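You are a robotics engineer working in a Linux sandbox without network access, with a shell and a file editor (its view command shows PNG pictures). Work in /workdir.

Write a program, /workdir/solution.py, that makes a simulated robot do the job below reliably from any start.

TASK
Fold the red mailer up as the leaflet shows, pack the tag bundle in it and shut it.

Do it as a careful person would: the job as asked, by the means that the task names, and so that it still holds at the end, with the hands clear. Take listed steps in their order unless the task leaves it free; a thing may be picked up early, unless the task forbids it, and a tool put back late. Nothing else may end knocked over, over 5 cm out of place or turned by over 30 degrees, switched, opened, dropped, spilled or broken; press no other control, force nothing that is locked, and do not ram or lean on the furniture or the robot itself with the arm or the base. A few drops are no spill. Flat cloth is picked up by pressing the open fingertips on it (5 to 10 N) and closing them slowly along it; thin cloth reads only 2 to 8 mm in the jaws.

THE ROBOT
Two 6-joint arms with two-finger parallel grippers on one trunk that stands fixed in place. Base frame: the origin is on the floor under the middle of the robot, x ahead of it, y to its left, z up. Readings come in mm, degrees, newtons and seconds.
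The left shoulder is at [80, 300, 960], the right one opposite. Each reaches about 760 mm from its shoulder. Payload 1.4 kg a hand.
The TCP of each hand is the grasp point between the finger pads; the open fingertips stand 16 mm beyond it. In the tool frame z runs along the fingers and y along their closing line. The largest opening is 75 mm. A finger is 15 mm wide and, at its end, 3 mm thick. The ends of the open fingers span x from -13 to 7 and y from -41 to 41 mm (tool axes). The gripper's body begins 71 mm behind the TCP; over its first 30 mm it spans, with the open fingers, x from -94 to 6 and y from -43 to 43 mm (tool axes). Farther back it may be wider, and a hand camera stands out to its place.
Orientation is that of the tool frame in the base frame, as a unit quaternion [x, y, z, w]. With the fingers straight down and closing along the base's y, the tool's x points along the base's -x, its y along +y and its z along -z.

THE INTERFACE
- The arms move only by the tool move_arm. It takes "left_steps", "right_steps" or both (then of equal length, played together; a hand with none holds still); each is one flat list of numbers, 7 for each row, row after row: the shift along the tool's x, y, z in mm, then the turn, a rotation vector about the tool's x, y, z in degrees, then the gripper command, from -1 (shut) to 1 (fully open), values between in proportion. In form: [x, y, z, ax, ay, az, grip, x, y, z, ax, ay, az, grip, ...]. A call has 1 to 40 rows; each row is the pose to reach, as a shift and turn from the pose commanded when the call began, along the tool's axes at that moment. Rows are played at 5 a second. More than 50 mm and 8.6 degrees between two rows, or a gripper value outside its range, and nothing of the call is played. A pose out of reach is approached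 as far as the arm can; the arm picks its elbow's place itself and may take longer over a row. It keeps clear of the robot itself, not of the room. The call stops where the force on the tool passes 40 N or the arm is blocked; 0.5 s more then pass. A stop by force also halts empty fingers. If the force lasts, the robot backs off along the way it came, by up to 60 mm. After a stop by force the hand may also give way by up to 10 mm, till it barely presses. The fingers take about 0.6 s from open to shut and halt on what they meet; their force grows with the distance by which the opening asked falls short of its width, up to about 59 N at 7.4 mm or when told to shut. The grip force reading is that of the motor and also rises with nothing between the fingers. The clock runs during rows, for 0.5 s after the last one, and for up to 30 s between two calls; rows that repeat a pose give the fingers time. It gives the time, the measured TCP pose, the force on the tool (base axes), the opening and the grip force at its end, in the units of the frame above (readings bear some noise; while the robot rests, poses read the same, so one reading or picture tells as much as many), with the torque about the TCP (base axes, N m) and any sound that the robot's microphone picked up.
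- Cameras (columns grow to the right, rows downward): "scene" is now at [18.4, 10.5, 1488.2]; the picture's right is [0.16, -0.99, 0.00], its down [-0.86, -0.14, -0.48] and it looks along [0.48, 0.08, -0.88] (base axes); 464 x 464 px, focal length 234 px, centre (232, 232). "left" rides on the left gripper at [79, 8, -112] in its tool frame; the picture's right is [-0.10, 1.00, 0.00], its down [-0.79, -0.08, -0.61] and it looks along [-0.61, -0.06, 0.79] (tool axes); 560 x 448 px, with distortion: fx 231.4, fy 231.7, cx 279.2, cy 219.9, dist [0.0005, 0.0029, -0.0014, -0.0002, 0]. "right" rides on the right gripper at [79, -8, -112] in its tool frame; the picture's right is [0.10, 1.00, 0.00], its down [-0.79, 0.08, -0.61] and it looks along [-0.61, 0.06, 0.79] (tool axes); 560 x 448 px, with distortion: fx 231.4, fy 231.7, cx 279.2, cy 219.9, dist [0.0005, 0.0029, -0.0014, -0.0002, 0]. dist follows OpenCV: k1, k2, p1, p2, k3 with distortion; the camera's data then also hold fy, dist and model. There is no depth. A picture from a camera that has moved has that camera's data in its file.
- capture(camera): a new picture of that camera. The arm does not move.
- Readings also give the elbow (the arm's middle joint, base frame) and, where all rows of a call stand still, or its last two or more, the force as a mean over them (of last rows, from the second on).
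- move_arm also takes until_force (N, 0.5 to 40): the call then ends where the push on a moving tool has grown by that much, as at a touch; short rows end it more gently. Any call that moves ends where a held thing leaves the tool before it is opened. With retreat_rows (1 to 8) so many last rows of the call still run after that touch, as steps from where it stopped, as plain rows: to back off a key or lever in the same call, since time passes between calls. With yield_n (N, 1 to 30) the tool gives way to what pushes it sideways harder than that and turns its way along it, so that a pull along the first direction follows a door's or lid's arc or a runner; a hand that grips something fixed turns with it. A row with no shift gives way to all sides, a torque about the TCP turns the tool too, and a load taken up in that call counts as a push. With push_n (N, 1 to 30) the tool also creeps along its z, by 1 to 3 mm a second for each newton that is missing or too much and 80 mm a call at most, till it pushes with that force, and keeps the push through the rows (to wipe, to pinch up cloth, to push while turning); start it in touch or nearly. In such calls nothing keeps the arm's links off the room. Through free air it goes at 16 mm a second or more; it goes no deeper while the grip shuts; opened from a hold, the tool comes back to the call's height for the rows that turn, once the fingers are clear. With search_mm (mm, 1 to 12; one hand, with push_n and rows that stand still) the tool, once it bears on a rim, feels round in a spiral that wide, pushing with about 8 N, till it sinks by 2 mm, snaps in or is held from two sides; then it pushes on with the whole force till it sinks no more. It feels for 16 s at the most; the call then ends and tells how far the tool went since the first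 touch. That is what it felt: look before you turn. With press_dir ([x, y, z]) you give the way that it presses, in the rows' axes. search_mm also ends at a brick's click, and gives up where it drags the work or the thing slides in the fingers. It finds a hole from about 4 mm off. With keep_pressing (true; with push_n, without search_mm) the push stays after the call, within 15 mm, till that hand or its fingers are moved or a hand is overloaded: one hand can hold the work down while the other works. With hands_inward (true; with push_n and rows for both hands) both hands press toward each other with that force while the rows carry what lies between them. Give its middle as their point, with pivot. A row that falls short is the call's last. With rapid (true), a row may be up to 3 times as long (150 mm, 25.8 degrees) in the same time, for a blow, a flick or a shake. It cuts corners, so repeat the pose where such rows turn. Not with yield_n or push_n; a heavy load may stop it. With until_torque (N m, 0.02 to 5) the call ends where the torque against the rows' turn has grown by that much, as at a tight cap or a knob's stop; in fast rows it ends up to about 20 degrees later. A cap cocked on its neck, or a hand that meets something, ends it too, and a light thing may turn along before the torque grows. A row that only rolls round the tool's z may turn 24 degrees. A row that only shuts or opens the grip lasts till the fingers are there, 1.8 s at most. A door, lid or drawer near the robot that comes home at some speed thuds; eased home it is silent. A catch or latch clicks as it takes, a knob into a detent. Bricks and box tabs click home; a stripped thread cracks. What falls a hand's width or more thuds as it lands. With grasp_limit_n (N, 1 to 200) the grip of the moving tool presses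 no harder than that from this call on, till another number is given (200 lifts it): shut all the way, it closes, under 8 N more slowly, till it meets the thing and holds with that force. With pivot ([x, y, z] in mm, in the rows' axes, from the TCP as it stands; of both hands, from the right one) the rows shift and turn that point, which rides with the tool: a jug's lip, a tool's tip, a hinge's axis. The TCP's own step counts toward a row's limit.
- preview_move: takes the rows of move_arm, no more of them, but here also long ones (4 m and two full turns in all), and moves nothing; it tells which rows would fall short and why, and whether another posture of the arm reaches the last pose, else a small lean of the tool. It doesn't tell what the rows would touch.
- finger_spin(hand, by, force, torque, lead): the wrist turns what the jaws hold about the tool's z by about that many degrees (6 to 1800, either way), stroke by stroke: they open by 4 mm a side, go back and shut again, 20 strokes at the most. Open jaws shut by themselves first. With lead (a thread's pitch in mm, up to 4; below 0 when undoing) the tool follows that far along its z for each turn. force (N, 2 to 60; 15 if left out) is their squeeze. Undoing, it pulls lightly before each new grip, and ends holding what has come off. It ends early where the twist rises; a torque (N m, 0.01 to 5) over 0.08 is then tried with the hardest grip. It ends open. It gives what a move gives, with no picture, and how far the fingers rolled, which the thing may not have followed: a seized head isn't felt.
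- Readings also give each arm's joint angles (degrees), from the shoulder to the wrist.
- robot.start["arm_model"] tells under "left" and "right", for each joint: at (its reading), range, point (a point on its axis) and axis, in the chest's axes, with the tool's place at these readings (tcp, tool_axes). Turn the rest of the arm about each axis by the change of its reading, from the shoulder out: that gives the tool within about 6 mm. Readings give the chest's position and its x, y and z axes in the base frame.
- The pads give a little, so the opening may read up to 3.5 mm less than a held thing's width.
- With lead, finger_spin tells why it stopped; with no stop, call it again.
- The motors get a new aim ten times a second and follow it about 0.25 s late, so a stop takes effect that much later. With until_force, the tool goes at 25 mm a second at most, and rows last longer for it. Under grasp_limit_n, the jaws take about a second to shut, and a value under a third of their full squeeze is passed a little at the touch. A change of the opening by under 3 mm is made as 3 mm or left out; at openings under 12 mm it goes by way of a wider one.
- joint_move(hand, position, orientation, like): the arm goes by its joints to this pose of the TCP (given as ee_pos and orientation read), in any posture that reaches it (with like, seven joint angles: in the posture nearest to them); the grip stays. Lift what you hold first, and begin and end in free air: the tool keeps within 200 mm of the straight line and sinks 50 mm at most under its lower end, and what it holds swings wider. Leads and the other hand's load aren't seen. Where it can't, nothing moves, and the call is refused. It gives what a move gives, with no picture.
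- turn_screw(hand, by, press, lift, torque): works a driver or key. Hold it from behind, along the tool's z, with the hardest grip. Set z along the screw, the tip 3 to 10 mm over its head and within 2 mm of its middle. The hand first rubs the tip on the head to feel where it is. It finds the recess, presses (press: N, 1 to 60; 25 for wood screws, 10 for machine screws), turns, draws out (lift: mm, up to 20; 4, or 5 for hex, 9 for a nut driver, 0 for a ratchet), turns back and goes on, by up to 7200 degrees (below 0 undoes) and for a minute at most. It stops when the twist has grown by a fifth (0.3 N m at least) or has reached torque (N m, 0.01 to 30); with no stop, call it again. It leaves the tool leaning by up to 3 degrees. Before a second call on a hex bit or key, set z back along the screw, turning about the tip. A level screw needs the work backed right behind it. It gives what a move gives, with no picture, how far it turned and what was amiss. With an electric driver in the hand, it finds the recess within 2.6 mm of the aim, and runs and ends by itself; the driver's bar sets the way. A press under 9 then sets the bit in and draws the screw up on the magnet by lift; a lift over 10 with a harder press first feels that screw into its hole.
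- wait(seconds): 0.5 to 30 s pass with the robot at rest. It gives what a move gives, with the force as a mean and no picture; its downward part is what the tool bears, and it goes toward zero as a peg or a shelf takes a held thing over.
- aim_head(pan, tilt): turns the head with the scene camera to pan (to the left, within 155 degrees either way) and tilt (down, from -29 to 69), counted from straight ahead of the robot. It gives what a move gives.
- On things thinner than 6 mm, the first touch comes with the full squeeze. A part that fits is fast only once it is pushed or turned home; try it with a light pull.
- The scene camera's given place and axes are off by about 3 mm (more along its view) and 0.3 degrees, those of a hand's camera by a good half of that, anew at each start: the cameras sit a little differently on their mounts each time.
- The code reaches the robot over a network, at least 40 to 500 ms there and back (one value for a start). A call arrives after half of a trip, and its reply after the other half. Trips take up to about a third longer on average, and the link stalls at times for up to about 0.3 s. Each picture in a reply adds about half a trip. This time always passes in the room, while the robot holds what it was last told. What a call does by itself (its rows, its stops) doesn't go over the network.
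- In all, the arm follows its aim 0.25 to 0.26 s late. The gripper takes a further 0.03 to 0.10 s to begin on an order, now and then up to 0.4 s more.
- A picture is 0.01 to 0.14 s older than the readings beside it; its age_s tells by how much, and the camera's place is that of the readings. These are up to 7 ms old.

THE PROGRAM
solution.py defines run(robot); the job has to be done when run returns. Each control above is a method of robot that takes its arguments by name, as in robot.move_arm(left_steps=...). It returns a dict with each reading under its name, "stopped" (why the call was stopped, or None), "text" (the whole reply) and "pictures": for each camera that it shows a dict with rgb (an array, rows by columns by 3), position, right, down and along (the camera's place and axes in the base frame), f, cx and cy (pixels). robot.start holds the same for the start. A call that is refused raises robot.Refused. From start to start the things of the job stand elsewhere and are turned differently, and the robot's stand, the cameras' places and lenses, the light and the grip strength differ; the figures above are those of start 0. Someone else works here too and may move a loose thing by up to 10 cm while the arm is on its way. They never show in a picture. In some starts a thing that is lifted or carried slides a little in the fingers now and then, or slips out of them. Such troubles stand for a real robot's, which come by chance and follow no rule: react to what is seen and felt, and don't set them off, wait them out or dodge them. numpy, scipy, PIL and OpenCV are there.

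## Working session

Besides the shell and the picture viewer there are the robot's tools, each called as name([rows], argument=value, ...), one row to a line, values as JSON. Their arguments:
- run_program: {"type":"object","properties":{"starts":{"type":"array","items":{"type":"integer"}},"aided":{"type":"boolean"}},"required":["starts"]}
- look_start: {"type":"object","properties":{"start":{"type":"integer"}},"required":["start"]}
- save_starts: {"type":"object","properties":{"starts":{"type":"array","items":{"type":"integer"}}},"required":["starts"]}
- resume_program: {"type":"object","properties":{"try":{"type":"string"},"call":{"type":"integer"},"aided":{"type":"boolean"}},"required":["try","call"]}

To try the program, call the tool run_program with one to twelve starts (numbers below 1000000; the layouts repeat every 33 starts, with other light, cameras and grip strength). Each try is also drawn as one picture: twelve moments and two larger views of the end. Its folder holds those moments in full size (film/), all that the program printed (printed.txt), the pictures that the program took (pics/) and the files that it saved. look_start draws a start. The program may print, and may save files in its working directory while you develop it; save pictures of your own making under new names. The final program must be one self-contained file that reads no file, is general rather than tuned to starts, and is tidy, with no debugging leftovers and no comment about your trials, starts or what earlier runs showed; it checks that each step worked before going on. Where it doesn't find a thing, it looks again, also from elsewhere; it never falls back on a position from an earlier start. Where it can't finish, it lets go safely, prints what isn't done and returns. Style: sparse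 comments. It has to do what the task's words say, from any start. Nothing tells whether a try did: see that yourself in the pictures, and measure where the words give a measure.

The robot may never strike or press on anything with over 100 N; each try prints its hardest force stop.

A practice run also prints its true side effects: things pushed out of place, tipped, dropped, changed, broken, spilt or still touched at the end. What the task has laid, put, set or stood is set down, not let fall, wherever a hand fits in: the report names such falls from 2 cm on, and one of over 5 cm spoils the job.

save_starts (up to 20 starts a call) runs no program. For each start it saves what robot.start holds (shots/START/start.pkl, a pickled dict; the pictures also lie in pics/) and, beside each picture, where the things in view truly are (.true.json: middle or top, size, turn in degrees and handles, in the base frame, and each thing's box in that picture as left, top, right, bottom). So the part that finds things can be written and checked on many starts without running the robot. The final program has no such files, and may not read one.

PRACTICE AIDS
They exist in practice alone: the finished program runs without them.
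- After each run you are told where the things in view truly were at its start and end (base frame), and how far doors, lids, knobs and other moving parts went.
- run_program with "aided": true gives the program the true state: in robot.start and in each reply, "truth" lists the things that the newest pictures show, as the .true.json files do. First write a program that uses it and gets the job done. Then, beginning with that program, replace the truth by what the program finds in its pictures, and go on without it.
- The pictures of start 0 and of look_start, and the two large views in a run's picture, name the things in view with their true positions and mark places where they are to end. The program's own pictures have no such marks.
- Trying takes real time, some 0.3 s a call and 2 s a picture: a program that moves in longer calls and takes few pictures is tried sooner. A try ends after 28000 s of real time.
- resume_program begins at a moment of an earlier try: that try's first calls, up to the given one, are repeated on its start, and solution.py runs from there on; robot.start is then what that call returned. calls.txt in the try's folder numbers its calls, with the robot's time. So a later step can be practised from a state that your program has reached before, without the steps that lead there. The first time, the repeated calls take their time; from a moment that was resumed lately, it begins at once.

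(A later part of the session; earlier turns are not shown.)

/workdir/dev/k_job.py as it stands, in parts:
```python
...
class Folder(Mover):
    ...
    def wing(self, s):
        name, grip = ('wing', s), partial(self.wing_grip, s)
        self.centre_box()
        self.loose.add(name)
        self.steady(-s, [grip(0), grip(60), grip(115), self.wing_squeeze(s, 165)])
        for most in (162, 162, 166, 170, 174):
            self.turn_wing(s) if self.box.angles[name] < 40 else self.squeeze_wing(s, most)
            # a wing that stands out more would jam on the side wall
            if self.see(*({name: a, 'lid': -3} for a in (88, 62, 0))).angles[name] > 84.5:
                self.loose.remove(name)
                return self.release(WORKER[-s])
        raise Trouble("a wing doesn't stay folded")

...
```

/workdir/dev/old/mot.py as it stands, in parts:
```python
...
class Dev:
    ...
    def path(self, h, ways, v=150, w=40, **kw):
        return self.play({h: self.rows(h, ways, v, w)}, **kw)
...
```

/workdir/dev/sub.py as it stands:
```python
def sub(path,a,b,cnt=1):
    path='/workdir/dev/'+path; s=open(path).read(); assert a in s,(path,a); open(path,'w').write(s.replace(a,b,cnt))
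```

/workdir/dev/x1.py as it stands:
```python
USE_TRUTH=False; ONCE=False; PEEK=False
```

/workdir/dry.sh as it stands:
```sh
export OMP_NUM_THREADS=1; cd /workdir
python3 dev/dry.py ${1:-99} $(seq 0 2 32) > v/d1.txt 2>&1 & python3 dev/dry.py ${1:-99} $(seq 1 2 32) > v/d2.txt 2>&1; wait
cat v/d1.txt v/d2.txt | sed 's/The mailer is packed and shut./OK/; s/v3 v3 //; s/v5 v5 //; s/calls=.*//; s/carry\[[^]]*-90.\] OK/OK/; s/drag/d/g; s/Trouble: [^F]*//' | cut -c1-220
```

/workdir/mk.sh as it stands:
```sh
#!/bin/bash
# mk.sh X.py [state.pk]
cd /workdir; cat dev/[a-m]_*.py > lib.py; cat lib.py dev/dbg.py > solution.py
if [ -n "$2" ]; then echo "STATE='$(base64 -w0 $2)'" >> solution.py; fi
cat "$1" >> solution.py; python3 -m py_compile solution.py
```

```bash
cd /workdir && ./o | cut -c1-200
```

```text
runs/099_start13
 317 steady sr [419.  75. -87.] e[0.4 0.5 0.1] 0.95/424 lid=-8 Lw=-0
 320 steady sr [420.  74. -87.] e[0.8 0.3 0.2] 0.96/414 lid=-9 Lw=-0
 330 wing slr [421.  77. -87.] e[1.8 2.7 0.1] 0.97/650 lid=-8 Lw=67
336    squeeze_wing l at[-51.9  37.9  98.2] err[-1.1 -0.2 -1.7] push[-0.4  0.3  1.3] F[ 0.4 -1.2  0. ] w8.4
        [425.  75. -87.] lid=-2 Lw=161
 340 wing slr [421.  76. -87.] e[1.9 2.6 0.3] 0.95/537 lid=-8 Lw=94
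 344 main s [420.  75. -87.] e[1.5 1.3 0.1] 0.97/338 lid=-7?
state10 at 344
 347 steady sr [419.  74. -87.] e[0.3 0.3 0.2] 0.96/448 lid=-7 tuck=1
 350 steady sr [420.  74. -87.] e[1.  0.4 0.3] 0.97/440 lid=-8 tuck=2
 357 fold_tuck slr [419.  74. -87.] e[0.7 0.  0. ] 0.95/454 lid=-5 tuck=46
361    bend_tuck l at[-11.8  -1.1 112.1] err[0.2 9.4 2. ] push[ 1.  -1.8 -2.7] F[ 0.1 -2.6 -4.9] w30.8
        [425.  75. -87.] lid=14 tuck=120
366    main l at[-11.6 -37.   59.2] err[ 0.4  0.2 -0.1] push[-0.3 -0.3  1.4] F[-0.5 -1.3 -1.3] w31.1
367    main r at[122.2  -3.2  84.7] err[ 0.1 -0.2 -2.4] push[1.5 0.2 1.6] F[0.1 0.5 2.1] w24.0
        [425.  75. -86.] lid=61 tuck=119
 372 inspect_lid sl [405.  76. -98.] e[-0.1  0.4 -0.2] 0.97/402 lid=34 tuck=73
 376 inspect_lid sr [407.  75. -98.] e[ 1.3 -0.2 -0.1] 0.95/572 lid=33 tuck=77/70
state20 at 377
383    retake_tuck l at[-11.5 -23.2  99.2] err[ 0.5 -3.6 -1.3] push[-0.5  0.8  2.1] F[-1.2 -4.2 -0.9] w32.4
        [427.  75. -95.] lid=44 tuck=80
386    lid l at[-10.9 -37.3  44.2] err[1.1 0.6 1. ] push[ 0.6  3.3 -2.9] F[-0.6 -1.  -2.6] w32.4
        [429.  74. -96.] lid=75 tuck=83
391    lid l at[-10.9 -16.   48.7] err[1.1 1.6 3.3] push[  1.1   0.9 -16.2] F[  0.3   2.8 -18. ] w55.6
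        [424.  75. -96.] lid=87 tuck=44
 395 inspect_lid sl [418.  75. -96.] e[1.2 1.  0.2] 0.94/424 lid=53 tuck=56
 399 inspect_lid sr [419.  73. -96.] e[ 1.6 -0.8 -0.1] 0.94/520 lid=53 tuck=58
== end call 400 t=721 cpu=5
```

```bash
cd /workdir && python3 - <<'EOF'
import sys; sys.path.insert(0,'dev')
from sub import sub
sub('k_job.py','for most in (162, 162, 166, 170, 174):','for most in (159, 159, 164, 169, 174):')
EOF
./mk.sh dev/x1.py; bash dry.sh 2>&1 | sed 's/carry\[[^]]*\]/c/g; s/d2:[0-9]* //g' | tr '\n' ';' | cut -c1-3500
```

```text
0 xe=222 c     alongs [14. 27.] [-97.  -7.  15.] 47     alongs [11. 32.] [-96. -11.  13.] 39 OK ;      front wal front_wall l bodyH 1;2 xe=318 d1:13     alongs [15. 27.] [-96.  -6.  15.] 47     alongs [12. 31.] [-96.  -9.  13.] 38 OK ;4 xe=220 c     alongs [14. 27.] [-97.  -7.  15.] 47     alongs [11. 32.] [-96. -11.  13.] 39 OK ;      front wal front_wall l bodyH 1;6 xe=270 c     alongs [14. 27.] [-97.  -7.  15.] 47     alongs [11. 32.] [-96. -11.  13.] 39 OK ;8 xe=319     alongs [14. 27.] [-97.  -7.  15.] 47     alongs [11. 32.] [-96. -11.  13.] 39 OK ;10 xe=318     alongs [14. 27.] [-97.  -7.  15.] 47     alongs [11. 32.] [-96. -11.  13.] 39 OK ;12 xe=270 c     alongs [14. 27.] [-97.  -7.  15.] 47     alongs [11. 32.] [-96. -11.  13.] 39 OK ;14 xe=319 c     alongs [14. 27.] [-97.  -7.  15.] 47     alongs [11. 32.] [-96. -11.  13.] 39 OK ;16 xe=269 c     alongs [14. 27.] [-97.  -7.  15.] 47     alongs [11. 32.] [-96. -11.  13.] 39 OK ;18 xe=369     alongs [14. 28.] [-97.  -7.  14.] 47     alongs [10. 33.] [-96. -11.  13.] 39 d1:21 OK ;20 xe=417 c     alongs [12. 28.] [-97.  -8.  12.] 47     alongs [ 8. 33.] [-96. -13.  11.] 41     alongs [ 9. 24.] [-97.  -8.  13.] 55     alongs [ 4. 30.] [-96. -13.  13.] 48 OK ;      shutting  bend_tuck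 l margin 3;22 xe=372 d1:10     alongs [15. 27.] [-96.  -6.  15.] 47     alongs [12. 31.] [-96. -10.  13.] 39 d1:18 OK ;      packing t pack r margin 4;24 xe=221 c     alongs [14. 27.] [-97.  -7.  15.] 47     alongs [11. 32.] [-96. -11.  13.] 39 OK ;      front wal front_wall l bodyH 1;26 xe=322     alongs [14. 27.] [-97.  -7.  15.] 47     alongs [11. 32.] [-96. -11.  13.] 39 OK ;28 xe=320     alongs [14. 27.] [-97.  -7.  15.] 47     alongs [11. 32.] [-96. -11.  13.] 39 OK ;30 xe=419 d1:7     alongs [12. 28.] [-97.  -8.  12.] 47     alongs [ 8. 33.] [-96. -13.  11.] 41     alongs [ 9. 24.] [-97.  -8.  13.] 55     alongs [ 4. 30.] [-96. -13.  13.] 48 d1:15 OK ;      shutting  bend_tuck l margin 2;32 xe=269 c     alongs [14. 27.] [-97.  -7.  15.] 47     alongs [11. 32.] [-96. -11.  13.] 39 OK ;1 xe=371 c     alongs [14. 28.] [-97.  -7.  14.] 47     alongs [10. 33.] [-96. -11.  12.] 39 OK ;3 xe=269 c     alongs [14. 27.] [-97.  -7.  15.] 47     alongs [11. 32.] [-96. -11.  13.] 39 OK ;5 xe=370 d1:13 d1:18     alongs [15. 27.] [-96.  -6.  15.] 47     alongs [12. 31.] [-96. -10.  13.] 39 d1:18 OK ;7 xe=317     alongs [14. 27.] [-97.  -7.  15.] 47     alongs [11. 32.] [-96. -11.  13.] 39 OK ;9 xe=268 c     alongs [14. 27.] [-97.  -7.  15.] 47     alongs [11. 32.] [-96. -11.  13.] 39 OK ;11 xe=271     alongs [14. 27.] [-97.  -7.  15.] 47     alongs [11. 32.] [-96. -11.  13.] 39 OK ;13 xe=320 c     alongs [14. 27.] [-97.  -7.  15.] 47     alongs [11. 32.] [-96. -11.  13.] 39 OK ;15 xe=319 c     alongs [14. 27.] [-97.  -7.  15.] 47     alongs [11. 32.] [-96. -11.  13.] 39 OK ;17 xe=319     alongs [15. 27.] [-96.  -6.  15.] 47     alongs [12. 31.] [-96.  -9.  13.] 38 d1:17 OK ;19 xe=320 d1:14     alongs [15. 27.] [-96.  -6.  15.] 47     alongs [12. 31.] [-96.  -9.  13.] 38 d1:17 OK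 ;21 xe=319     alongs [14. 27.] [-97.  -7.  15.] 47     alongs [11. 32.] [-96. -11.  13.] 39 d1:19 OK ;23 xe=370 d1:8     alongs [14. 28.] [-97.  -7.  14.] 47     alongs [10. 33.] [-96. -11.  13.] 39 d1:18 OK ;25 xe=267     alongs [14. 27.] [-97.  -7.  15.] 47     alongs [11. 32.] [-96. -11.  13.] 39 OK ;27 xe=219 c     alongs [14. 27.] [-97.  -7.  15.] 47     alongs [11. 32.] [-96. -11.  13.] 39 OK ;      front wal front_wall l bodyH 
```

run_program(starts=[15,16,19,21,23,24,25,26,27,28,29,30], aided=true)

```text
start 15: the program ran to its end; ended at 683 s after 346 calls; force stops 0; side effects: none; picture: runs/100_start15/film.png
truly, at the start (base frame, mm): red mailer middle [483.0, 110.0, 741.0], turned 21.0 degrees; tag bundle middle [452.0, -50.0, 751.0], turned -160.0 degrees; red mailer inside top [481.0, 114.0, 742.0], turned 21.0 degrees; red mailer left lid wing middle [350.0, 210.0, 741.0], turned to 0.0 degrees (shut 90.0, open 0.0); red mailer left back ear middle [367.0, 139.0, 741.0], turned to 0.0 degrees (shut 90.0, open 0.0); red mailer left inner wall middle [337.0, 56.0, 741.0], turned to -0.0 degrees (shut 90.0, open 0.0); red mailer left wall top middle [361.0, 65.0, 741.0], turned to -0.0 degrees (shut 90.0, open 0.0); red mailer left outer wall middle [385.0, 74.0, 741.0], turned to -0.0 degrees (shut 90.0, open 0.0); red mailer lid middle [434.0, 240.0, 741.0], turned to -0.0 degrees (shut 90.0, open 0.0); red mailer back wall middle [458.0, 176.0, 741.0], turned to -0.0 degrees (shut 90.0, open 0.0); red mailer tuck flap middle [412.0, 301.0, 741.0], turned to -0.0 degrees (shut 90.0, open 0.0); red mailer left front ear middle [415.0, 13.0, 741.0], turned to -0.0 degrees (shut 90.0, open 0.0); red mailer right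 lid wing middle [518.0, 272.0, 741.0], turned to 0.0 degrees (shut 90.0, open 0.0); red mailer front wall middle [507.0, 46.0, 741.0], turned to 0.0 degrees (shut 90.0, open 0.0); red mailer right back ear middle [551.0, 208.0, 741.0], turned to 0.0 degrees (shut 90.0, open 0.0); red mailer right outer wall middle [581.0, 147.0, 741.0], turned to -0.0 degrees (shut 90.0, open 0.0)
truly, at the end (base frame, mm): red mailer inside top [406.0, 76.0, 742.0], turned -87.0 degrees; red mailer left wall top middle [398.0, 154.0, 788.0], turned to 92.2 degrees (shut 90.0, open 0.0); red mailer left outer wall middle [398.0, 156.0, 765.0], turned to 89.4 degrees (shut 90.0, open 0.0); red mailer left inner wall middle [398.0, 151.0, 765.0], turned to 86.9 degrees (shut 90.0, open 0.0); red mailer left lid wing middle [398.0, 148.0, 769.0], turned to 88.7 degrees (shut 90.0, open 0.0)
truly, parts that move: red mailer left lid wing turns from 90 (shut) to 0 (open) degrees: 0 at the start, -0.2 to 152.9 on the way, 88.7 at the end; red mailer left back ear turns from 90 (shut) to 0 (open) degrees: 0 at the start, -2.8 to 92 on the way, 89.4 at the end; red mailer left inner wall turns from 90 (shut) to 0 (open) degrees: -0 at the start, -0 to 113 on the way, 86.9 at the end; red mailer left wall top turns from 90 (shut) to 0 (open) degrees: -0 at the start, -0 to 103 on the way, 92.2 at the end; red mailer left outer wall turns from 90 (shut) to 0 (open) degrees: -0 at the start, -0.1 to 90.6 on the way, 89.4 at the end; red mailer lid turns from 90 (shut) to 0 (open) degrees: -0 at the start, -44.2 to 91.5 on the way, 91.5 at the end; red mailer back wall turns from 90 (shut) to 0 (open) degrees: -0 at the start, -0.2 to 139.4 on the way, 91.2 at the end; red mailer tuck flap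 turns from 90 (shut) to 0 (open) degrees: -0 at the start, -0 to 114.3 on the way, 88 at the end

start 16: the program ran to its end; ended at 735 s after 359 calls; force stops 0; side effects: none; picture: runs/100_start16/film.png
truly, at the start (base frame, mm): red mailer middle [486.0, 150.0, 741.0], turned 4.0 degrees; tag bundle middle [503.0, -116.0, 751.0], turned 162.0 degrees; red mailer inside top [486.0, 154.0, 742.0], turned 4.0 degrees; red mailer left back ear middle [384.0, 211.0, 741.0], turned to 0.0 degrees (shut 90.0, open 0.0); red mailer left lid wing middle [388.0, 284.0, 741.0], turned to 0.0 degrees (shut 90.0, open 0.0); red mailer left inner wall middle [331.0, 140.0, 741.0], turned to 0.0 degrees (shut 90.0, open 0.0); red mailer left wall top middle [356.0, 142.0, 741.0], turned to -0.0 degrees (shut 90.0, open 0.0); red mailer left outer wall middle [382.0, 143.0, 741.0], turned to -0.0 degrees (shut 90.0, open 0.0); red mailer back wall middle [482.0, 220.0, 741.0], turned to -0.0 degrees (shut 90.0, open 0.0); red mailer left front ear middle [393.0, 76.0, 741.0], turned to -0.0 degrees (shut 90.0, open 0.0); red mailer lid middle [477.0, 288.0, 741.0], turned to -0.0 degrees (shut 90.0, open 0.0); red mailer tuck flap middle [473.0, 353.0, 741.0], turned to -0.0 degrees (shut 90.0, open 0.0); red mailer front wall middle [491.0, 81.0, 741.0], turned to 0.0 degrees (shut 90.0, open 0.0); red mailer right lid wing middle [566.0, 295.0, 741.0], turned to 0.0 degrees (shut 90.0, open 0.0); red mailer right back ear middle [580.0, 224.0, 741.0], turned to 0.0 degrees (shut 90.0, open 0.0); red mailer right outer wall middle [591.0, 157.0, 741.0], turned to -0.0 degrees (shut 90.0, open 0.0)
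truly, at the end (base frame, mm): red mailer inside top [406.0, 77.0, 742.0], turned -87.0 degrees; red mailer left wall top middle [398.0, 155.0, 788.0], turned to 93.1 degrees (shut 90.0, open 0.0); red mailer left outer wall middle [398.0, 157.0, 765.0], turned to 89.4 degrees (shut 90.0, open 0.0); red mailer left inner wall middle [398.0, 152.0, 765.0], turned to 86.0 degrees (shut 90.0, open 0.0); red mailer left lid wing middle [398.0, 149.0, 769.0], turned to 88.7 degrees (shut 90.0, open 0.0)
truly, parts that move: red mailer left back ear turns from 90 (shut) to 0 (open) degrees: 0 at the start, -3.1 to 90.6 on the way, 89.4 at the end; red mailer left lid wing turns from 90 (shut) to 0 (open) degrees: 0 at the start, 0 to 157.7 on the way, 88.7 at the end; red mailer left inner wall turns from 90 (shut) to 0 (open) degrees: 0 at the start, 0 to 109.7 on the way, 86 at the end; red mailer left wall top turns from 90 (shut) to 0 (open) degrees: -0 at the start, -0 to 103.5 on the way, 93.1 at the end; red mailer left outer wall turns from 90 (shut) to 0 (open) degrees: -0 at the start, -0.9 to 90.5 on the way, 89.4 at the end; red mailer back wall turns from 90 (shut) to 0 (open) degrees: -0 at the start, -0.1 to 139.6 on the way, 91.2 at the end; red mailer left front ear turns from 90 (shut) to 0 (open) degrees: -0 at the start, -1.3 to 93.4 on the way, 89.4 at the end; red mailer lid turns from 90 (shut) to 0 (open) degrees: -0 at the start, -44.2 to 91.4 on the way, 91.4 at the end

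start 19: the program ran to its end; ended at 781 s after 403 calls; force stops 0; side effects: none; picture: runs/100_start19/film.png
truly, at the start (base frame, mm): red mailer middle [458.0, 193.0, 741.0], turned -116.0 degrees; tag bundle middle [717.0, -10.0, 751.0], turned 155.0 degrees; red mailer inside top [462.0, 192.0, 742.0], turned -116.0 degrees; red mailer front wall middle [396.0, 223.0, 741.0], turned to 0.0 degrees (shut 90.0, open 0.0); red mailer right front ear middle [355.0, 134.0, 741.0], turned to -0.0 degrees (shut 90.0, open 0.0); red mailer left front ear middle [439.0, 311.0, 741.0], turned to -0.0 degrees (shut 90.0, open 0.0); red mailer right outer wall middle [413.0, 99.0, 741.0], turned to -0.0 degrees (shut 90.0, open 0.0); red mailer right wall top middle [402.0, 76.0, 741.0], turned to -0.0 degrees (shut 90.0, open 0.0); red mailer left outer wall middle [503.0, 287.0, 741.0], turned to -0.0 degrees (shut 90.0, open 0.0); red mailer right inner wall middle [391.0, 53.0, 741.0], turned to 0.0 degrees (shut 90.0, open 0.0); red mailer left wall top middle [514.0, 311.0, 741.0], turned to -0.0 degrees (shut 90.0, open 0.0); red mailer back wall middle [521.0, 163.0, 741.0], turned to -0.0 degrees (shut 90.0, open 0.0); red mailer left inner wall middle [525.0, 333.0, 741.0], turned to 0.0 degrees (shut 90.0, open 0.0); red mailer right back ear middle [477.0, 76.0, 741.0], turned to 0.0 degrees (shut 90.0, open 0.0); red mailer left back ear middle [561.0, 252.0, 741.0], turned to 0.0 degrees (shut 90.0, open 0.0); red mailer lid middle [582.0, 134.0, 741.0], turned to -0.0 degrees (shut 90.0, open 0.0)
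truly, at the end (base frame, mm): red mailer inside top [409.0, 98.0, 742.0], turned -87.0 degrees; red mailer left wall top middle [401.0, 177.0, 788.0], turned to 92.2 degrees (shut 90.0, open 0.0); red mailer left outer wall middle [401.0, 179.0, 765.0], turned to 89.4 degrees (shut 90.0, open 0.0); red mailer left inner wall middle [401.0, 174.0, 765.0], turned to 86.9 degrees (shut 90.0, open 0.0); red mailer left lid wing middle [400.0, 170.0, 769.0], turned to 92.4 degrees (shut 90.0, open 0.0)
truly, parts that move: red mailer front wall turns from 90 (shut) to 0 (open) degrees: 0 at the start, 0 to 90.5 on the way, 89.3 at the end; red mailer right front ear turns from 90 (shut) to 0 (open) degrees: -0 at the start, -1.1 to 93 on the way, 90.1 at the end; red mailer left front ear turns from 90 (shut) to 0 (open) degrees: -0 at the start, -1.1 to 97.1 on the way, 89.4 at the end; red mailer right outer wall turns from 90 (shut) to 0 (open) degrees: -0 at the start, -5.8 to 90.6 on the way, 89.4 at the end; red mailer right wall top turns from 90 (shut) to 0 (open) degrees: -0 at the start, -0 to 101.7 on the way, 92.6 at the end; red mailer left outer wall turns from 90 (shut) to 0 (open) degrees: -0 at the start, -0.1 to 90.6 on the way, 89.4 at the end; red mailer right inner wall turns from 90 (shut) to 0 (open) degrees: 0 at the start, 0 to 111.8 on the way, 86.5 at the end; red mailer left wall top turns from 90 (shut) to 0 (open) degrees: -0 at the start, -0 to 101.3 on the way, 92.2 at the end

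start 21: the program ran to its end; ended at 870 s after 429 calls; force stops 0; side effects: none; picture: runs/100_start21/film.png
truly, at the start (base frame, mm): red mailer middle [466.0, 245.0, 741.0], turned -125.0 degrees; tag bundle middle [604.0, -105.0, 751.0], turned -56.0 degrees; red mailer inside top [469.0, 243.0, 742.0], turned -125.0 degrees; red mailer front wall middle [409.0, 284.0, 741.0], turned to 0.0 degrees (shut 90.0, open 0.0); red mailer right front ear middle [354.0, 203.0, 741.0], turned to -0.0 degrees (shut 90.0, open 0.0); red mailer left front ear middle [465.0, 364.0, 741.0], turned to -0.0 degrees (shut 90.0, open 0.0); red mailer right outer wall middle [406.0, 159.0, 741.0], turned to -0.0 degrees (shut 90.0, open 0.0); red mailer right wall top middle [392.0, 138.0, 741.0], turned to -0.0 degrees (shut 90.0, open 0.0); red mailer left outer wall middle [525.0, 331.0, 741.0], turned to -0.0 degrees (shut 90.0, open 0.0); red mailer right inner wall middle [377.0, 117.0, 741.0], turned to 0.0 degrees (shut 90.0, open 0.0); red mailer left wall top middle [539.0, 352.0, 741.0], turned to -0.0 degrees (shut 90.0, open 0.0); red mailer back wall middle [523.0, 205.0, 741.0], turned to -0.0 degrees (shut 90.0, open 0.0); red mailer left inner wall middle [554.0, 373.0, 741.0], turned to 0.0 degrees (shut 90.0, open 0.0); red mailer right back ear middle [466.0, 126.0, 741.0], turned to 0.0 degrees (shut 90.0, open 0.0); red mailer left back ear middle [577.0, 287.0, 741.0], turned to 0.0 degrees (shut 90.0, open 0.0); red mailer lid middle [579.0, 167.0, 741.0], turned to -0.0 degrees (shut 90.0, open 0.0)
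truly, at the end (base frame, mm): red mailer inside top [403.0, 77.0, 742.0], turned -84.0 degrees; red mailer left wall top middle [392.0, 155.0, 788.0], turned to 92.3 degrees (shut 90.0, open 0.0); red mailer left outer wall middle [392.0, 157.0, 765.0], turned to 89.4 degrees (shut 90.0, open 0.0); red mailer left inner wall middle [392.0, 152.0, 765.0], turned to 86.8 degrees (shut 90.0, open 0.0); red mailer left lid wing middle [392.0, 149.0, 769.0], turned to 88.8 degrees (shut 90.0, open 0.0)
truly, parts that move: red mailer front wall turns from 90 (shut) to 0 (open) degrees: 0 at the start, 0 to 91.3 on the way, 89.2 at the end; red mailer right front ear turns from 90 (shut) to 0 (open) degrees: -0 at the start, -1.4 to 90.1 on the way, 89.6 at the end; red mailer left front ear turns from 90 (shut) to 0 (open) degrees: -0 at the start, -1.4 to 103 on the way, 89.4 at the end; red mailer right outer wall turns from 90 (shut) to 0 (open) degrees: -0 at the start, -4.6 to 90.6 on the way, 89.4 at the end; red mailer right wall top turns from 90 (shut) to 0 (open) degrees: -0 at the start, -0 to 95.7 on the way, 92.8 at the end; red mailer left outer wall turns from 90 (shut) to 0 (open) degrees: -0 at the start, -0.1 to 90.6 on the way, 89.4 at the end; red mailer right inner wall turns from 90 (shut) to 0 (open) degrees: 0 at the start, 0 to 111.8 on the way, 86.3 at the end; red mailer left wall top turns from 90 (shut) to 0 (open) degrees: -0 at the start, -0.8 to 102.4 on the way, 92.3 at the end

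start 23: the program ran to its end; ended at 907 s after 465 calls; force stops 0; side effects: none; picture: runs/100_start23/film.png
truly, at the start (base frame, mm): red mailer middle [500.0, 230.0, 741.0], turned -139.0 degrees; tag bundle middle [678.0, -84.0, 751.0], turned 133.0 degrees; red mailer inside top [502.0, 227.0, 742.0], turned -139.0 degrees; red mailer right front ear middle [381.0, 217.0, 741.0], turned to -0.0 degrees (shut 90.0, open 0.0); red mailer right wall top middle [401.0, 144.0, 741.0], turned to -0.0 degrees (shut 90.0, open 0.0); red mailer right inner wall middle [382.0, 128.0, 741.0], turned to -0.0 degrees (shut 90.0, open 0.0); red mailer right outer wall middle [421.0, 161.0, 741.0], turned to -0.0 degrees (shut 90.0, open 0.0); red mailer front wall middle [454.0, 282.0, 741.0], turned to 0.0 degrees (shut 90.0, open 0.0); red mailer right back ear middle [470.0, 114.0, 741.0], turned to 0.0 degrees (shut 90.0, open 0.0); red mailer back wall middle [545.0, 177.0, 741.0], turned to -0.0 degrees (shut 90.0, open 0.0); red mailer left outer wall middle [579.0, 298.0, 741.0], turned to -0.0 degrees (shut 90.0, open 0.0); red mailer right lid wing middle [523.0, 66.0, 741.0], turned to 0.0 degrees (shut 90.0, open 0.0); red mailer left wall top middle [598.0, 315.0, 741.0], turned to -0.0 degrees (shut 90.0, open 0.0); red mailer lid middle [590.0, 125.0, 741.0], turned to -0.0 degrees (shut 90.0, open 0.0); red mailer left back ear middle [618.0, 243.0, 741.0], turned to 0.0 degrees (shut 90.0, open 0.0); red mailer left inner wall middle [617.0, 331.0, 741.0], turned to 0.0 degrees (shut 90.0, open 0.0)
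truly, at the end (base frame, mm): red mailer middle [425.0, 82.0, 741.0], turned -90.0 degrees; tag bundle middle [674.0, -85.0, 751.0], turned 131.0 degrees; red mailer inside top [429.0, 82.0, 742.0], turned -90.0 degrees; red mailer left wall top middle [425.0, 161.0, 788.0], turned to 86.1 degrees (shut 90.0, open 0.0); red mailer left lid wing middle [486.0, 172.0, 832.0], turned to 0.2 degrees (shut 90.0, open 0.0); red mailer left front ear middle [398.0, 161.0, 763.0], turned to 89.4 degrees (shut 90.0, open 0.0); red mailer left outer wall middle [425.0, 163.0, 765.0], turned to 89.4 degrees (shut 90.0, open 0.0); red mailer left inner wall middle [425.0, 158.0, 766.0], turned to 93.0 degrees (shut 90.0, open 0.0)
truly, parts that move: red mailer right front ear turns from 90 (shut) to 0 (open) degrees: -0 at the start, -1 to 91.6 on the way, 90.2 at the end; red mailer right wall top turns from 90 (shut) to 0 (open) degrees: -0 at the start, -0 to 100.4 on the way, 92.5 at the end; red mailer right inner wall turns from 90 (shut) to 0 (open) degrees: -0 at the start, -0 to 111.8 on the way, 86.6 at the end; red mailer right outer wall turns from 90 (shut) to 0 (open) degrees: -0 at the start, -2.7 to 90.6 on the way, 89.4 at the end; red mailer front wall turns from 90 (shut) to 0 (open) degrees: 0 at the start, 0 to 90 on the way, 89.3 at the end; red mailer right back ear turns from 90 (shut) to 0 (open) degrees: 0 at the start, -2.7 to 90.2 on the way, 89.4 at the end; red mailer back wall turns from 90 (shut) to 0 (open) degrees: -0 at the start, -0 to 139.4 on the way, 89.2 at the end; red mailer left outer wall turns from 90 (shut) to 0 (open) degrees: -0 at the start, -0.1 to 90.5 on the way, 89.4 at the end

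start 24: the program ran to its end; ended at 236 s after 116 calls; force stops 0; side effects: none; picture: runs/100_start24/film.png
truly, at the start (base frame, mm): red mailer middle [335.0, 23.0, 741.0], turned -57.0 degrees; tag bundle middle [492.0, -140.0, 751.0], turned -151.0 degrees; red mailer inside top [339.0, 25.0, 742.0], turned -57.0 degrees; red mailer left back ear middle [338.0, 142.0, 741.0], turned to 0.0 degrees (shut 90.0, open 0.0); red mailer left lid wing middle [402.0, 174.0, 741.0], turned to 0.0 degrees (shut 90.0, open 0.0); red mailer left outer wall middle [278.0, 110.0, 741.0], turned to -0.0 degrees (shut 90.0, open 0.0); red mailer left wall top middle [263.0, 131.0, 741.0], turned to -0.0 degrees (shut 90.0, open 0.0); red mailer left inner wall middle [250.0, 152.0, 741.0], turned to -0.0 degrees (shut 90.0, open 0.0); red mailer back wall middle [393.0, 61.0, 741.0], turned to -0.0 degrees (shut 90.0, open 0.0); red mailer lid middle [450.0, 99.0, 741.0], turned to -0.0 degrees (shut 90.0, open 0.0); red mailer tuck flap middle [505.0, 135.0, 741.0], turned to -0.0 degrees (shut 90.0, open 0.0); red mailer left front ear middle [225.0, 67.0, 741.0], turned to -0.0 degrees (shut 90.0, open 0.0); red mailer front wall middle [278.0, -15.0, 741.0], turned to 0.0 degrees (shut 90.0, open 0.0); red mailer right lid wing middle [501.0, 25.0, 741.0], turned to 0.0 degrees (shut 90.0, open 0.0); red mailer right back ear middle [446.0, -22.0, 741.0], turned to 0.0 degrees (shut 90.0, open 0.0); red mailer right outer wall middle [393.0, -64.0, 741.0], turned to -0.0 degrees (shut 90.0, open 0.0)
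truly, at the end (base frame, mm): red mailer middle [368.0, 85.0, 741.0], turned -22.0 degrees; tag bundle middle [279.0, -206.0, 751.0], turned -91.0 degrees; red mailer inside top [370.0, 89.0, 742.0], turned -22.0 degrees; red mailer left lid wing middle [338.0, 248.0, 741.0], turned to 0.1 degrees (shut 90.0, open 0.0); red mailer tuck flap middle [445.0, 273.0, 741.0], turned to 0.1 degrees (shut 90.0, open 0.0); red mailer left back ear middle [303.0, 184.0, 741.0], turned to 0.1 degrees (shut 90.0, open 0.0); red mailer lid middle [420.0, 212.0, 741.0], turned to 0.0 degrees (shut 90.0, open 0.0); red mailer left inner wall middle [224.0, 143.0, 741.0], turned to 0.0 degrees (shut 90.0, open 0.0); red mailer left wall top middle [248.0, 134.0, 741.0], turned to 0.0 degrees (shut 90.0, open 0.0); red mailer left outer wall middle [271.0, 124.0, 741.0], turned to 0.0 degrees (shut 90.0, open 0.0); red mailer back wall middle [394.0, 149.0, 741.0], turned to -0.0 degrees (shut 90.0, open 0.0)
truly, parts that move: red mailer left back ear turns from 90 (shut) to 0 (open) degrees: 0 at the start, 0 to 0.1 on the way, 0.1 at the end; red mailer left lid wing turns from 90 (shut) to 0 (open) degrees: 0 at the start, 0 to 0.1 on the way, 0.1 at the end; red mailer left outer wall turns from 90 (shut) to 0 (open) degrees: -0 at the start, -0 to -0 on the way, 0 at the end; red mailer left wall top turns from 90 (shut) to 0 (open) degrees: -0 at the start, -0 to -0 on the way, 0 at the end; red mailer left inner wall turns from 90 (shut) to 0 (open) degrees: -0 at the start, -0 to -0 on the way, 0 at the end; red mailer back wall turns from 90 (shut) to 0 (open) degrees: -0 at the start, -0 to -0 on the way, -0 at the end; red mailer lid turns from 90 (shut) to 0 (open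) degrees: -0 at the start, -0 to -0 on the way, 0 at the end; red mailer tuck flap turns from 90 (shut) to 0 (open) degrees: -0 at the start, -0 to 0.1 on the way, 0.1 at the end

start 25: the program ran to its end; ended at 744 s after 401 calls; force stops 0; side effects: none; picture: runs/100_start25/film.png
truly, at the start (base frame, mm): red mailer middle [528.0, 80.0, 741.0], turned 56.0 degrees; tag bundle middle [631.0, -77.0, 751.0], turned -162.0 degrees; red mailer inside top [524.0, 82.0, 742.0], turned 56.0 degrees; red mailer tuck flap middle [360.0, 194.0, 741.0], turned to -0.0 degrees (shut 90.0, open 0.0); red mailer right lid wing middle [463.0, 232.0, 741.0], turned to 0.0 degrees (shut 90.0, open 0.0); red mailer lid middle [413.0, 157.0, 741.0], turned to -0.0 degrees (shut 90.0, open 0.0)
truly, at the end (base frame, mm): red mailer inside top [376.0, 70.0, 742.0], turned -93.0 degrees; red mailer left wall top middle [376.0, 149.0, 788.0], turned to 93.0 degrees (shut 90.0, open 0.0); red mailer left outer wall middle [376.0, 151.0, 765.0], turned to 89.4 degrees (shut 90.0, open 0.0); red mailer left inner wall middle [376.0, 146.0, 765.0], turned to 86.1 degrees (shut 90.0, open 0.0); red mailer left lid wing middle [375.0, 142.0, 769.0], turned to 90.6 degrees (shut 90.0, open 0.0)
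truly, parts that move: red mailer tuck flap turns from 90 (shut) to 0 (open) degrees: -0 at the start, -0 to 113.2 on the way, 87.9 at the end; red mailer right lid wing turns from 90 (shut) to 0 (open) degrees: 0 at the start, -0.1 to 159.3 on the way, 91.8 at the end; red mailer lid turns from 90 (shut) to 0 (open) degrees: -0 at the start, -44.7 to 91.5 on the way, 91.5 at the end; red mailer back wall turns from 90 (shut) to 0 (open) degrees: -0 at the start, -0.2 to 140.8 on the way, 91.1 at the end; red mailer left back ear turns from 90 (shut) to 0 (open) degrees: 0 at the start, -4.5 to 96.5 on the way, 89.4 at the end; red mailer left lid wing turns from 90 (shut) to 0 (open) degrees: 0 at the start, 0 to 159.9 on the way, 90.6 at the end; red mailer left outer wall turns from 90 (shut) to 0 (open) degrees: -0 at the start, -0.1 to 90.6 on the way, 89.4 at the end; red mailer left wall top turns from 90 (shut) to 0 (open) degrees: -0 at the start, -0 to 102.9 on the way, 93 at the end

start 26: the program ran to its end; ended at 772 s after 387 calls; force stops 0; side effects: none; picture: runs/100_start26/film.png
truly, at the start (base frame, mm): red mailer middle [477.0, 16.0, 741.0], turned 71.0 degrees; tag bundle middle [614.0, -168.0, 751.0], turned -17.0 degrees; red mailer inside top [473.0, 17.0, 742.0], turned 71.0 degrees; red mailer left lid wing middle [317.0, -24.0, 741.0], turned to 0.0 degrees (shut 90.0, open 0.0); red mailer left back ear middle [382.0, -55.0, 741.0], turned to 0.0 degrees (shut 90.0, open 0.0); red mailer left inner wall middle [427.0, -132.0, 741.0], turned to 0.0 degrees (shut 90.0, open 0.0); red mailer tuck flap middle [285.0, 81.0, 741.0], turned to -0.0 degrees (shut 90.0, open 0.0); red mailer left wall top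 middle [435.0, -108.0, 741.0], turned to 0.0 degrees (shut 90.0, open 0.0); red mailer right lid wing middle [374.0, 145.0, 741.0], turned to 0.0 degrees (shut 90.0, open 0.0); red mailer left outer wall middle [444.0, -83.0, 741.0], turned to -0.0 degrees (shut 90.0, open 0.0); red mailer lid middle [347.0, 60.0, 741.0], turned to -0.0 degrees (shut 90.0, open 0.0); red mailer right back ear middle [444.0, 130.0, 741.0], turned to 0.0 degrees (shut 90.0, open 0.0); red mailer back wall middle [411.0, 38.0, 741.0], turned to -0.0 degrees (shut 90.0, open 0.0); red mailer left front ear middle [510.0, -99.0, 741.0], turned to -0.0 degrees (shut 90.0, open 0.0); red mailer right outer wall middle [511.0, 115.0, 741.0], turned to -0.0 degrees (shut 90.0, open 0.0); red mailer right wall top middle [519.0, 139.0, 741.0], turned to -0.0 degrees (shut 90.0, open 0.0)
truly, at the end (base frame, mm): red mailer inside top [408.0, 78.0, 742.0], turned -83.0 degrees; red mailer left wall top middle [394.0, 156.0, 788.0], turned to 92.3 degrees (shut 90.0, open 0.0); red mailer left outer wall middle [393.0, 158.0, 765.0], turned to 89.4 degrees (shut 90.0, open 0.0); red mailer left inner wall middle [394.0, 153.0, 765.0], turned to 86.9 degrees (shut 90.0, open 0.0); red mailer left lid wing middle [394.0, 149.0, 769.0], turned to 90.0 degrees (shut 90.0, open 0.0)
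truly, parts that move: red mailer left lid wing turns from 90 (shut) to 0 (open) degrees: 0 at the start, -0.2 to 168.3 on the way, 90 at the end; red mailer left back ear turns from 90 (shut) to 0 (open) degrees: 0 at the start, -2.3 to 94.3 on the way, 89.4 at the end; red mailer left inner wall turns from 90 (shut) to 0 (open) degrees: 0 at the start, 0 to 112 on the way, 86.9 at the end; red mailer tuck flap turns from 90 (shut) to 0 (open) degrees: -0 at the start, -0 to 127.6 on the way, 88.3 at the end; red mailer left wall top turns from 90 (shut) to 0 (open) degrees: 0 at the start, 0 to 103 on the way, 92.3 at the end; red mailer right lid wing turns from 90 (shut) to 0 (open) degrees: 0 at the start, -0.1 to 157.5 on the way, 88.7 at the end; red mailer left outer wall turns from 90 (shut) to 0 (open) degrees: -0 at the start, -0.1 to 90.5 on the way, 89.4 at the end; red mailer lid turns from 90 (shut) to 0 (open) degrees: -0 at the start, -42.9 to 91.2 on the way, 91.2 at the end

start 27: the program ran to its end; ended at 637 s after 320 calls; force stops 0; side effects: none; picture: runs/100_start27/film.png
truly, at the start (base frame, mm): red mailer middle [359.0, 238.0, 741.0], turned -46.0 degrees; tag bundle middle [430.0, -114.0, 751.0], turned 21.0 degrees; red mailer inside top [362.0, 241.0, 742.0], turned -46.0 degrees; red mailer left back ear middle [341.0, 356.0, 741.0], turned to 0.0 degrees (shut 90.0, open 0.0); red mailer left lid wing middle [398.0, 399.0, 741.0], turned to 0.0 degrees (shut 90.0, open 0.0); red mailer left outer wall middle [287.0, 314.0, 741.0], turned to -0.0 degrees (shut 90.0, open 0.0); red mailer left wall top middle [269.0, 332.0, 741.0], turned to -0.0 degrees (shut 90.0, open 0.0); red mailer back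 wall middle [409.0, 286.0, 741.0], turned to -0.0 degrees (shut 90.0, open 0.0); red mailer left inner wall middle [252.0, 351.0, 741.0], turned to -0.0 degrees (shut 90.0, open 0.0); red mailer lid middle [459.0, 333.0, 741.0], turned to -0.0 degrees (shut 90.0, open 0.0); red mailer left front ear middle [243.0, 262.0, 741.0], turned to -0.0 degrees (shut 90.0, open 0.0); red mailer tuck flap middle [506.0, 378.0, 741.0], turned to -0.0 degrees (shut 90.0, open 0.0); red mailer right front ear middle [378.0, 121.0, 741.0], turned to -0.0 degrees (shut 90.0, open 0.0); red mailer front wall middle [309.0, 190.0, 741.0], turned to 0.0 degrees (shut 90.0, open 0.0); red mailer right back ear middle [476.0, 214.0, 741.0], turned to 0.0 degrees (shut 90.0, open 0.0); red mailer right lid wing middle [522.0, 270.0, 741.0], turned to 0.0 degrees (shut 90.0, open 0.0)
truly, at the end (base frame, mm): red mailer middle [413.0, 84.0, 741.0], turned -92.0 degrees; tag bundle middle [278.0, -155.0, 751.0], turned 89.0 degrees; red mailer inside top [417.0, 84.0, 742.0], turned -92.0 degrees; red mailer left inner wall middle [419.0, 240.0, 742.0], turned to -0.0 degrees (shut 90.0, open 0.0); red mailer left front ear middle [385.0, 163.0, 766.0], turned to 91.5 degrees (shut 90.0, open 0.0); red mailer left outer wall middle [417.0, 189.0, 741.0], turned to 0.8 degrees (shut 90.0, open 0.0); red mailer left lid wing middle [491.0, 170.0, 829.0], turned to 0.1 degrees (shut 90.0, open 0.0); red mailer left back ear middle [446.0, 161.0, 766.0], turned to 91.0 degrees (shut 90.0, open 0.0)
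truly, parts that move: red mailer left back ear turns from 90 (shut) to 0 (open) degrees: 0 at the start, -4 to 96.3 on the way, 91 at the end; red mailer left lid wing turns from 90 (shut) to 0 (open) degrees: 0 at the start, 0 to 0.1 on the way, 0.1 at the end; red mailer left outer wall turns from 90 (shut) to 0 (open) degrees: -0 at the start, -0 to 1.2 on the way, 0.8 at the end; red mailer left wall top turns from 90 (shut) to 0 (open) degrees: -0 at the start, -0 to 0.3 on the way, 0.2 at the end; red mailer back wall turns from 90 (shut) to 0 (open) degrees: -0 at the start, -0 to 140.4 on the way, 80.6 at the end; red mailer left inner wall turns from 90 (shut) to 0 (open) degrees: -0 at the start, -0 to -0 on the way, -0 at the end; red mailer lid turns from 90 (shut) to 0 (open) degrees: -0 at the start, -44.4 to 40.2 on the way, -17.2 at the end; red mailer left front ear turns from 90 (shut) to 0 (open) degrees: -0 at the start, -0 to 96.1 on the way, 91.5 at the end

start 28: the program ran to its end; ended at 506 s after 277 calls; force stops 4, the hardest at 42 N; side effects: none; picture: runs/100_start28/film.png
truly, at the start (base frame, mm): red mailer middle [471.0, 118.0, 741.0], turned -132.0 degrees; tag bundle middle [630.0, -123.0, 751.0], turned -115.0 degrees; red mailer inside top [474.0, 116.0, 742.0], turned -132.0 degrees; red mailer front wall middle [419.0, 165.0, 741.0], turned to 0.0 degrees (shut 90.0, open 0.0); red mailer right front ear middle [355.0, 91.0, 741.0], turned to -0.0 degrees (shut 90.0, open 0.0); red mailer left front ear middle [486.0, 237.0, 741.0], turned to -0.0 degrees (shut 90.0, open 0.0); red mailer right inner wall middle [367.0, 3.0, 741.0], turned to 0.0 degrees (shut 90.0, open 0.0); red mailer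 right outer wall middle [401.0, 41.0, 741.0], turned to -0.0 degrees (shut 90.0, open 0.0); red mailer right wall top middle [383.0, 22.0, 741.0], turned to -0.0 degrees (shut 90.0, open 0.0); red mailer left outer wall middle [540.0, 196.0, 741.0], turned to -0.0 degrees (shut 90.0, open 0.0); red mailer right back ear middle [456.0, 0.0, 741.0], turned to 0.0 degrees (shut 90.0, open 0.0); red mailer left wall top middle [558.0, 215.0, 741.0], turned to -0.0 degrees (shut 90.0, open 0.0); red mailer back wall middle [522.0, 72.0, 741.0], turned to -0.0 degrees (shut 90.0, open 0.0); red mailer left inner wall middle [575.0, 234.0, 741.0], turned to 0.0 degrees (shut 90.0, open 0.0); red mailer right lid wing middle [514.0, -41.0, 741.0], turned to 0.0 degrees (shut 90.0, open 0.0); red mailer left back ear middle [586.0, 146.0, 741.0], turned to 0.0 degrees (shut 90.0, open 0.0)
truly, at the end (base frame, mm): red mailer middle [304.0, 131.0, 741.0], turned -32.0 degrees; tag bundle middle [630.0, -123.0, 751.0], turned -115.0 degrees; red mailer inside top [306.0, 134.0, 742.0], turned -32.0 degrees; red mailer left lid wing middle [302.0, 296.0, 741.0], turned to 0.1 degrees (shut 90.0, open 0.0); red mailer tuck flap middle [412.0, 303.0, 741.0], turned to 0.3 degrees (shut 90.0, open 0.0); red mailer left back ear middle [257.0, 240.0, 741.0], turned to 0.1 degrees (shut 90.0, open 0.0); red mailer lid middle [377.0, 248.0, 741.0], turned to 0.0 degrees (shut 90.0, open 0.0); red mailer left inner wall middle [172.0, 213.0, 741.0], turned to 0.2 degrees (shut 90.0, open 0.0); red mailer left outer wall middle [215.0, 186.0, 741.0], turned to -0.3 degrees (shut 90.0, open 0.0); red mailer back wall middle [341.0, 190.0, 741.0], turned to -0.0 degrees (shut 90.0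, open 0.0); red mailer right lid wing middle [453.0, 201.0, 741.0], turned to 0.1 degrees (shut 90.0, open 0.0)
truly, parts that move: red mailer front wall turns from 90 (shut) to 0 (open) degrees: 0 at the start, 0 to 0 on the way, 0 at the end; red mailer right front ear turns from 90 (shut) to 0 (open) degrees: -0 at the start, -0 to -0 on the way, 0 at the end; red mailer left front ear turns from 90 (shut) to 0 (open) degrees: -0 at the start, -0 to 0.1 on the way, 0.1 at the end; red mailer right inner wall turns from 90 (shut) to 0 (open) degrees: 0 at the start, 0 to 0.5 on the way, 0.5 at the end; red mailer right outer wall turns from 90 (shut) to 0 (open) degrees: -0 at the start, -0 to 0.1 on the way, 0 at the end; red mailer right wall top turns from 90 (shut) to 0 (open) degrees: -0 at the start, -0.5 to 0.6 on the way, -0.5 at the end; red mailer left outer wall turns from 90 (shut) to 0 (open) degrees: -0 at the start, -0.3 to -0 on the way, -0.3 at the end; red mailer right back ear turns from 90 (shut) to 0 (open) degrees: 0 at the start, 0 to 0.1 on the way, 0.1 at the end

start 29: the program ran to its end; ended at 1047 s after 506 calls; force stops 1, the hardest at 40 N; side effects: none; picture: runs/100_start29/film.png
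truly, at the start (base frame, mm): red mailer middle [463.0, 235.0, 741.0], turned 177.0 degrees; tag bundle middle [509.0, -85.0, 751.0], turned 156.0 degrees; red mailer inside top [462.0, 231.0, 742.0], turned 177.0 degrees; red mailer right inner wall middle [307.0, 243.0, 741.0], turned to 0.0 degrees (shut 90.0, open 0.0); red mailer right wall top middle [332.0, 242.0, 741.0], turned to -0.0 degrees (shut 90.0, open 0.0); red mailer right front ear middle [368.0, 308.0, 741.0], turned to -0.0 degrees (shut 90.0, open 0.0); red mailer right outer wall middle [358.0, 241.0, 741.0], turned to -0.0 degrees (shut 90.0, open 0.0); red mailer right back ear middle [361.0, 173.0, 741.0], turned to 0.0 degrees (shut 90.0, open 0.0); red mailer front wall middle [466.0, 304.0, 741.0], turned to 0.0 degrees (shut 90.0, open 0.0); red mailer back wall middle [459.0, 166.0, 741.0], turned to -0.0 degrees (shut 90.0, open 0.0); red mailer right lid wing middle [366.0, 101.0, 741.0], turned to 0.0 degrees (shut 90.0, open 0.0); red mailer lid middle [456.0, 98.0, 741.0], turned to -0.0 degrees (shut 90.0, open 0.0); red mailer left front ear middle [564.0, 298.0, 741.0], turned to -0.0 degrees (shut 90.0, open 0.0); red mailer left outer wall middle [567.0, 230.0, 741.0], turned to -0.0 degrees (shut 90.0, open 0.0); red mailer left back ear middle [557.0, 163.0, 741.0], turned to 0.0 degrees (shut 90.0, open 0.0); red mailer left wall top middle [593.0, 229.0, 741.0], turned to -0.0 degrees (shut 90.0, open 0.0)
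truly, at the end (base frame, mm): red mailer middle [361.0, 67.0, 741.0], turned -84.0 degrees; tag bundle middle [374.0, 72.0, 753.0], turned -83.0 degrees; red mailer inside top [365.0, 67.0, 742.0], turned -84.0 degrees; red mailer left lid wing middle [376.0, 141.0, 831.0], turned to 90.4 degrees (shut 90.0, open 0.0); red mailer left wall top middle [354.0, 145.0, 788.0], turned to 92.0 degrees (shut 90.0, open 0.0); red mailer left outer wall middle [353.0, 147.0, 765.0], turned to 89.4 degrees (shut 90.0, open 0.0); red mailer left inner wall middle [354.0, 142.0, 765.0], turned to 87.1 degrees (shut 90.0, open 0.0)
truly, parts that move: red mailer right inner wall turns from 90 (shut) to 0 (open) degrees: 0 at the start, -0.6 to 112 on the way, 83.2 at the end; red mailer right wall top turns from 90 (shut) to 0 (open) degrees: -0 at the start, -0.7 to 102.9 on the way, 97.1 at the end; red mailer right front ear turns from 90 (shut) to 0 (open) degrees: -0 at the start, -1.4 to 94.6 on the way, 90.1 at the end; red mailer right outer wall turns from 90 (shut) to 0 (open) degrees: -0 at the start, -3.9 to 90.6 on the way, 89.5 at the end; red mailer right back ear turns from 90 (shut) to 0 (open) degrees: 0 at the start, -2.5 to 90.7 on the way, 90.1 at the end; red mailer front wall turns from 90 (shut) to 0 (open) degrees: 0 at the start, 0 to 89.5 on the way, 89.5 at the end; red mailer back wall turns from 90 (shut) to 0 (open) degrees: -0 at the start, -0 to 139.4 on the way, 89.1 at the end; red mailer right lid wing turns from 90 (shut) to 0 (open) degrees: 0 at the start, -0.1 to 158.5 on the way, 70.4 at the end

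start 30: the program ran to its end; ended at 746 s after 395 calls; force stops 0; side effects: none; picture: runs/100_start30/film.png
truly, at the start (base frame, mm): red mailer middle [498.0, 155.0, 741.0], turned -83.0 degrees; tag bundle middle [572.0, -93.0, 751.0], turned 93.0 degrees; red mailer inside top [502.0, 155.0, 742.0], turned -83.0 degrees; red mailer left front ear middle [420.0, 244.0, 741.0], turned to -0.0 degrees (shut 90.0, open 0.0); red mailer front wall middle [430.0, 147.0, 741.0], turned to -0.0 degrees (shut 90.0, open 0.0); red mailer left outer wall middle [487.0, 259.0, 741.0], turned to -0.0 degrees (shut 90.0, open 0.0); red mailer left wall top middle [484.0, 284.0, 741.0], turned to 0.0 degrees (shut 90.0, open 0.0); red mailer left inner wall middle [481.0, 309.0, 741.0], turned to 0.0 degrees (shut 90.0, open 0.0); red mailer left back ear middle [555.0, 260.0, 741.0], turned to 0.0 degrees (shut 90.0, open 0.0); red mailer right front ear middle [442.0, 50.0, 741.0], turned to -0.0 degrees (shut 90.0, open 0.0); red mailer back wall middle [568.0, 163.0, 741.0], turned to -0.0 degrees (shut 90.0, open 0.0); red mailer right outer wall middle [510.0, 51.0, 741.0], turned to -0.0 degrees (shut 90.0, open 0.0); red mailer left lid wing middle [627.0, 259.0, 741.0], turned to 0.0 degrees (shut 90.0, open 0.0); red mailer right wall top middle [513.0, 25.0, 741.0], turned to -0.0 degrees (shut 90.0, open 0.0); red mailer right back ear middle [577.0, 65.0, 741.0], turned to 0.0 degrees (shut 90.0, open 0.0); red mailer lid middle [635.0, 171.0, 741.0], turned to -0.0 degrees (shut 90.0, open 0.0)
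truly, at the end (base frame, mm): red mailer left wall top middle [455.0, 160.0, 788.0], turned to 92.6 degrees (shut 90.0, open 0.0); red mailer left outer wall middle [455.0, 162.0, 765.0], turned to 89.4 degrees (shut 90.0, open 0.0); red mailer left inner wall middle [455.0, 157.0, 765.0], turned to 86.6 degrees (shut 90.0, open 0.0); red mailer left lid wing middle [455.0, 154.0, 769.0], turned to 88.7 degrees (shut 90.0, open 0.0)
truly, parts that move: red mailer left front ear turns from 90 (shut) to 0 (open) degrees: -0 at the start, -1.1 to 94.2 on the way, 89.4 at the end; red mailer front wall turns from 90 (shut) to 0 (open) degrees: -0 at the start, -0 to 90.7 on the way, 89.1 at the end; red mailer left outer wall turns from 90 (shut) to 0 (open) degrees: -0 at the start, -0.2 to 90.6 on the way, 89.4 at the end; red mailer left wall top turns from 90 (shut) to 0 (open) degrees: 0 at the start, 0 to 103.2 on the way, 92.6 at the end; red mailer left inner wall turns from 90 (shut) to 0 (open) degrees: 0 at the start, 0 to 110.8 on the way, 86.6 at the end; red mailer left back ear turns from 90 (shut) to 0 (open) degrees: 0 at the start, -2.8 to 90.9 on the way, 89.4 at the end; red mailer right front ear turns from 90 (shut) to 0 (open) degrees: -0 at the start, -1.1 to 90.2 on the way, 90 at the end; red mailer back wall turns from 90 (shut) to 0 (open) degrees: -0 at the start, -0.1 to 139.5 on the way, 91.4 at the end
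```

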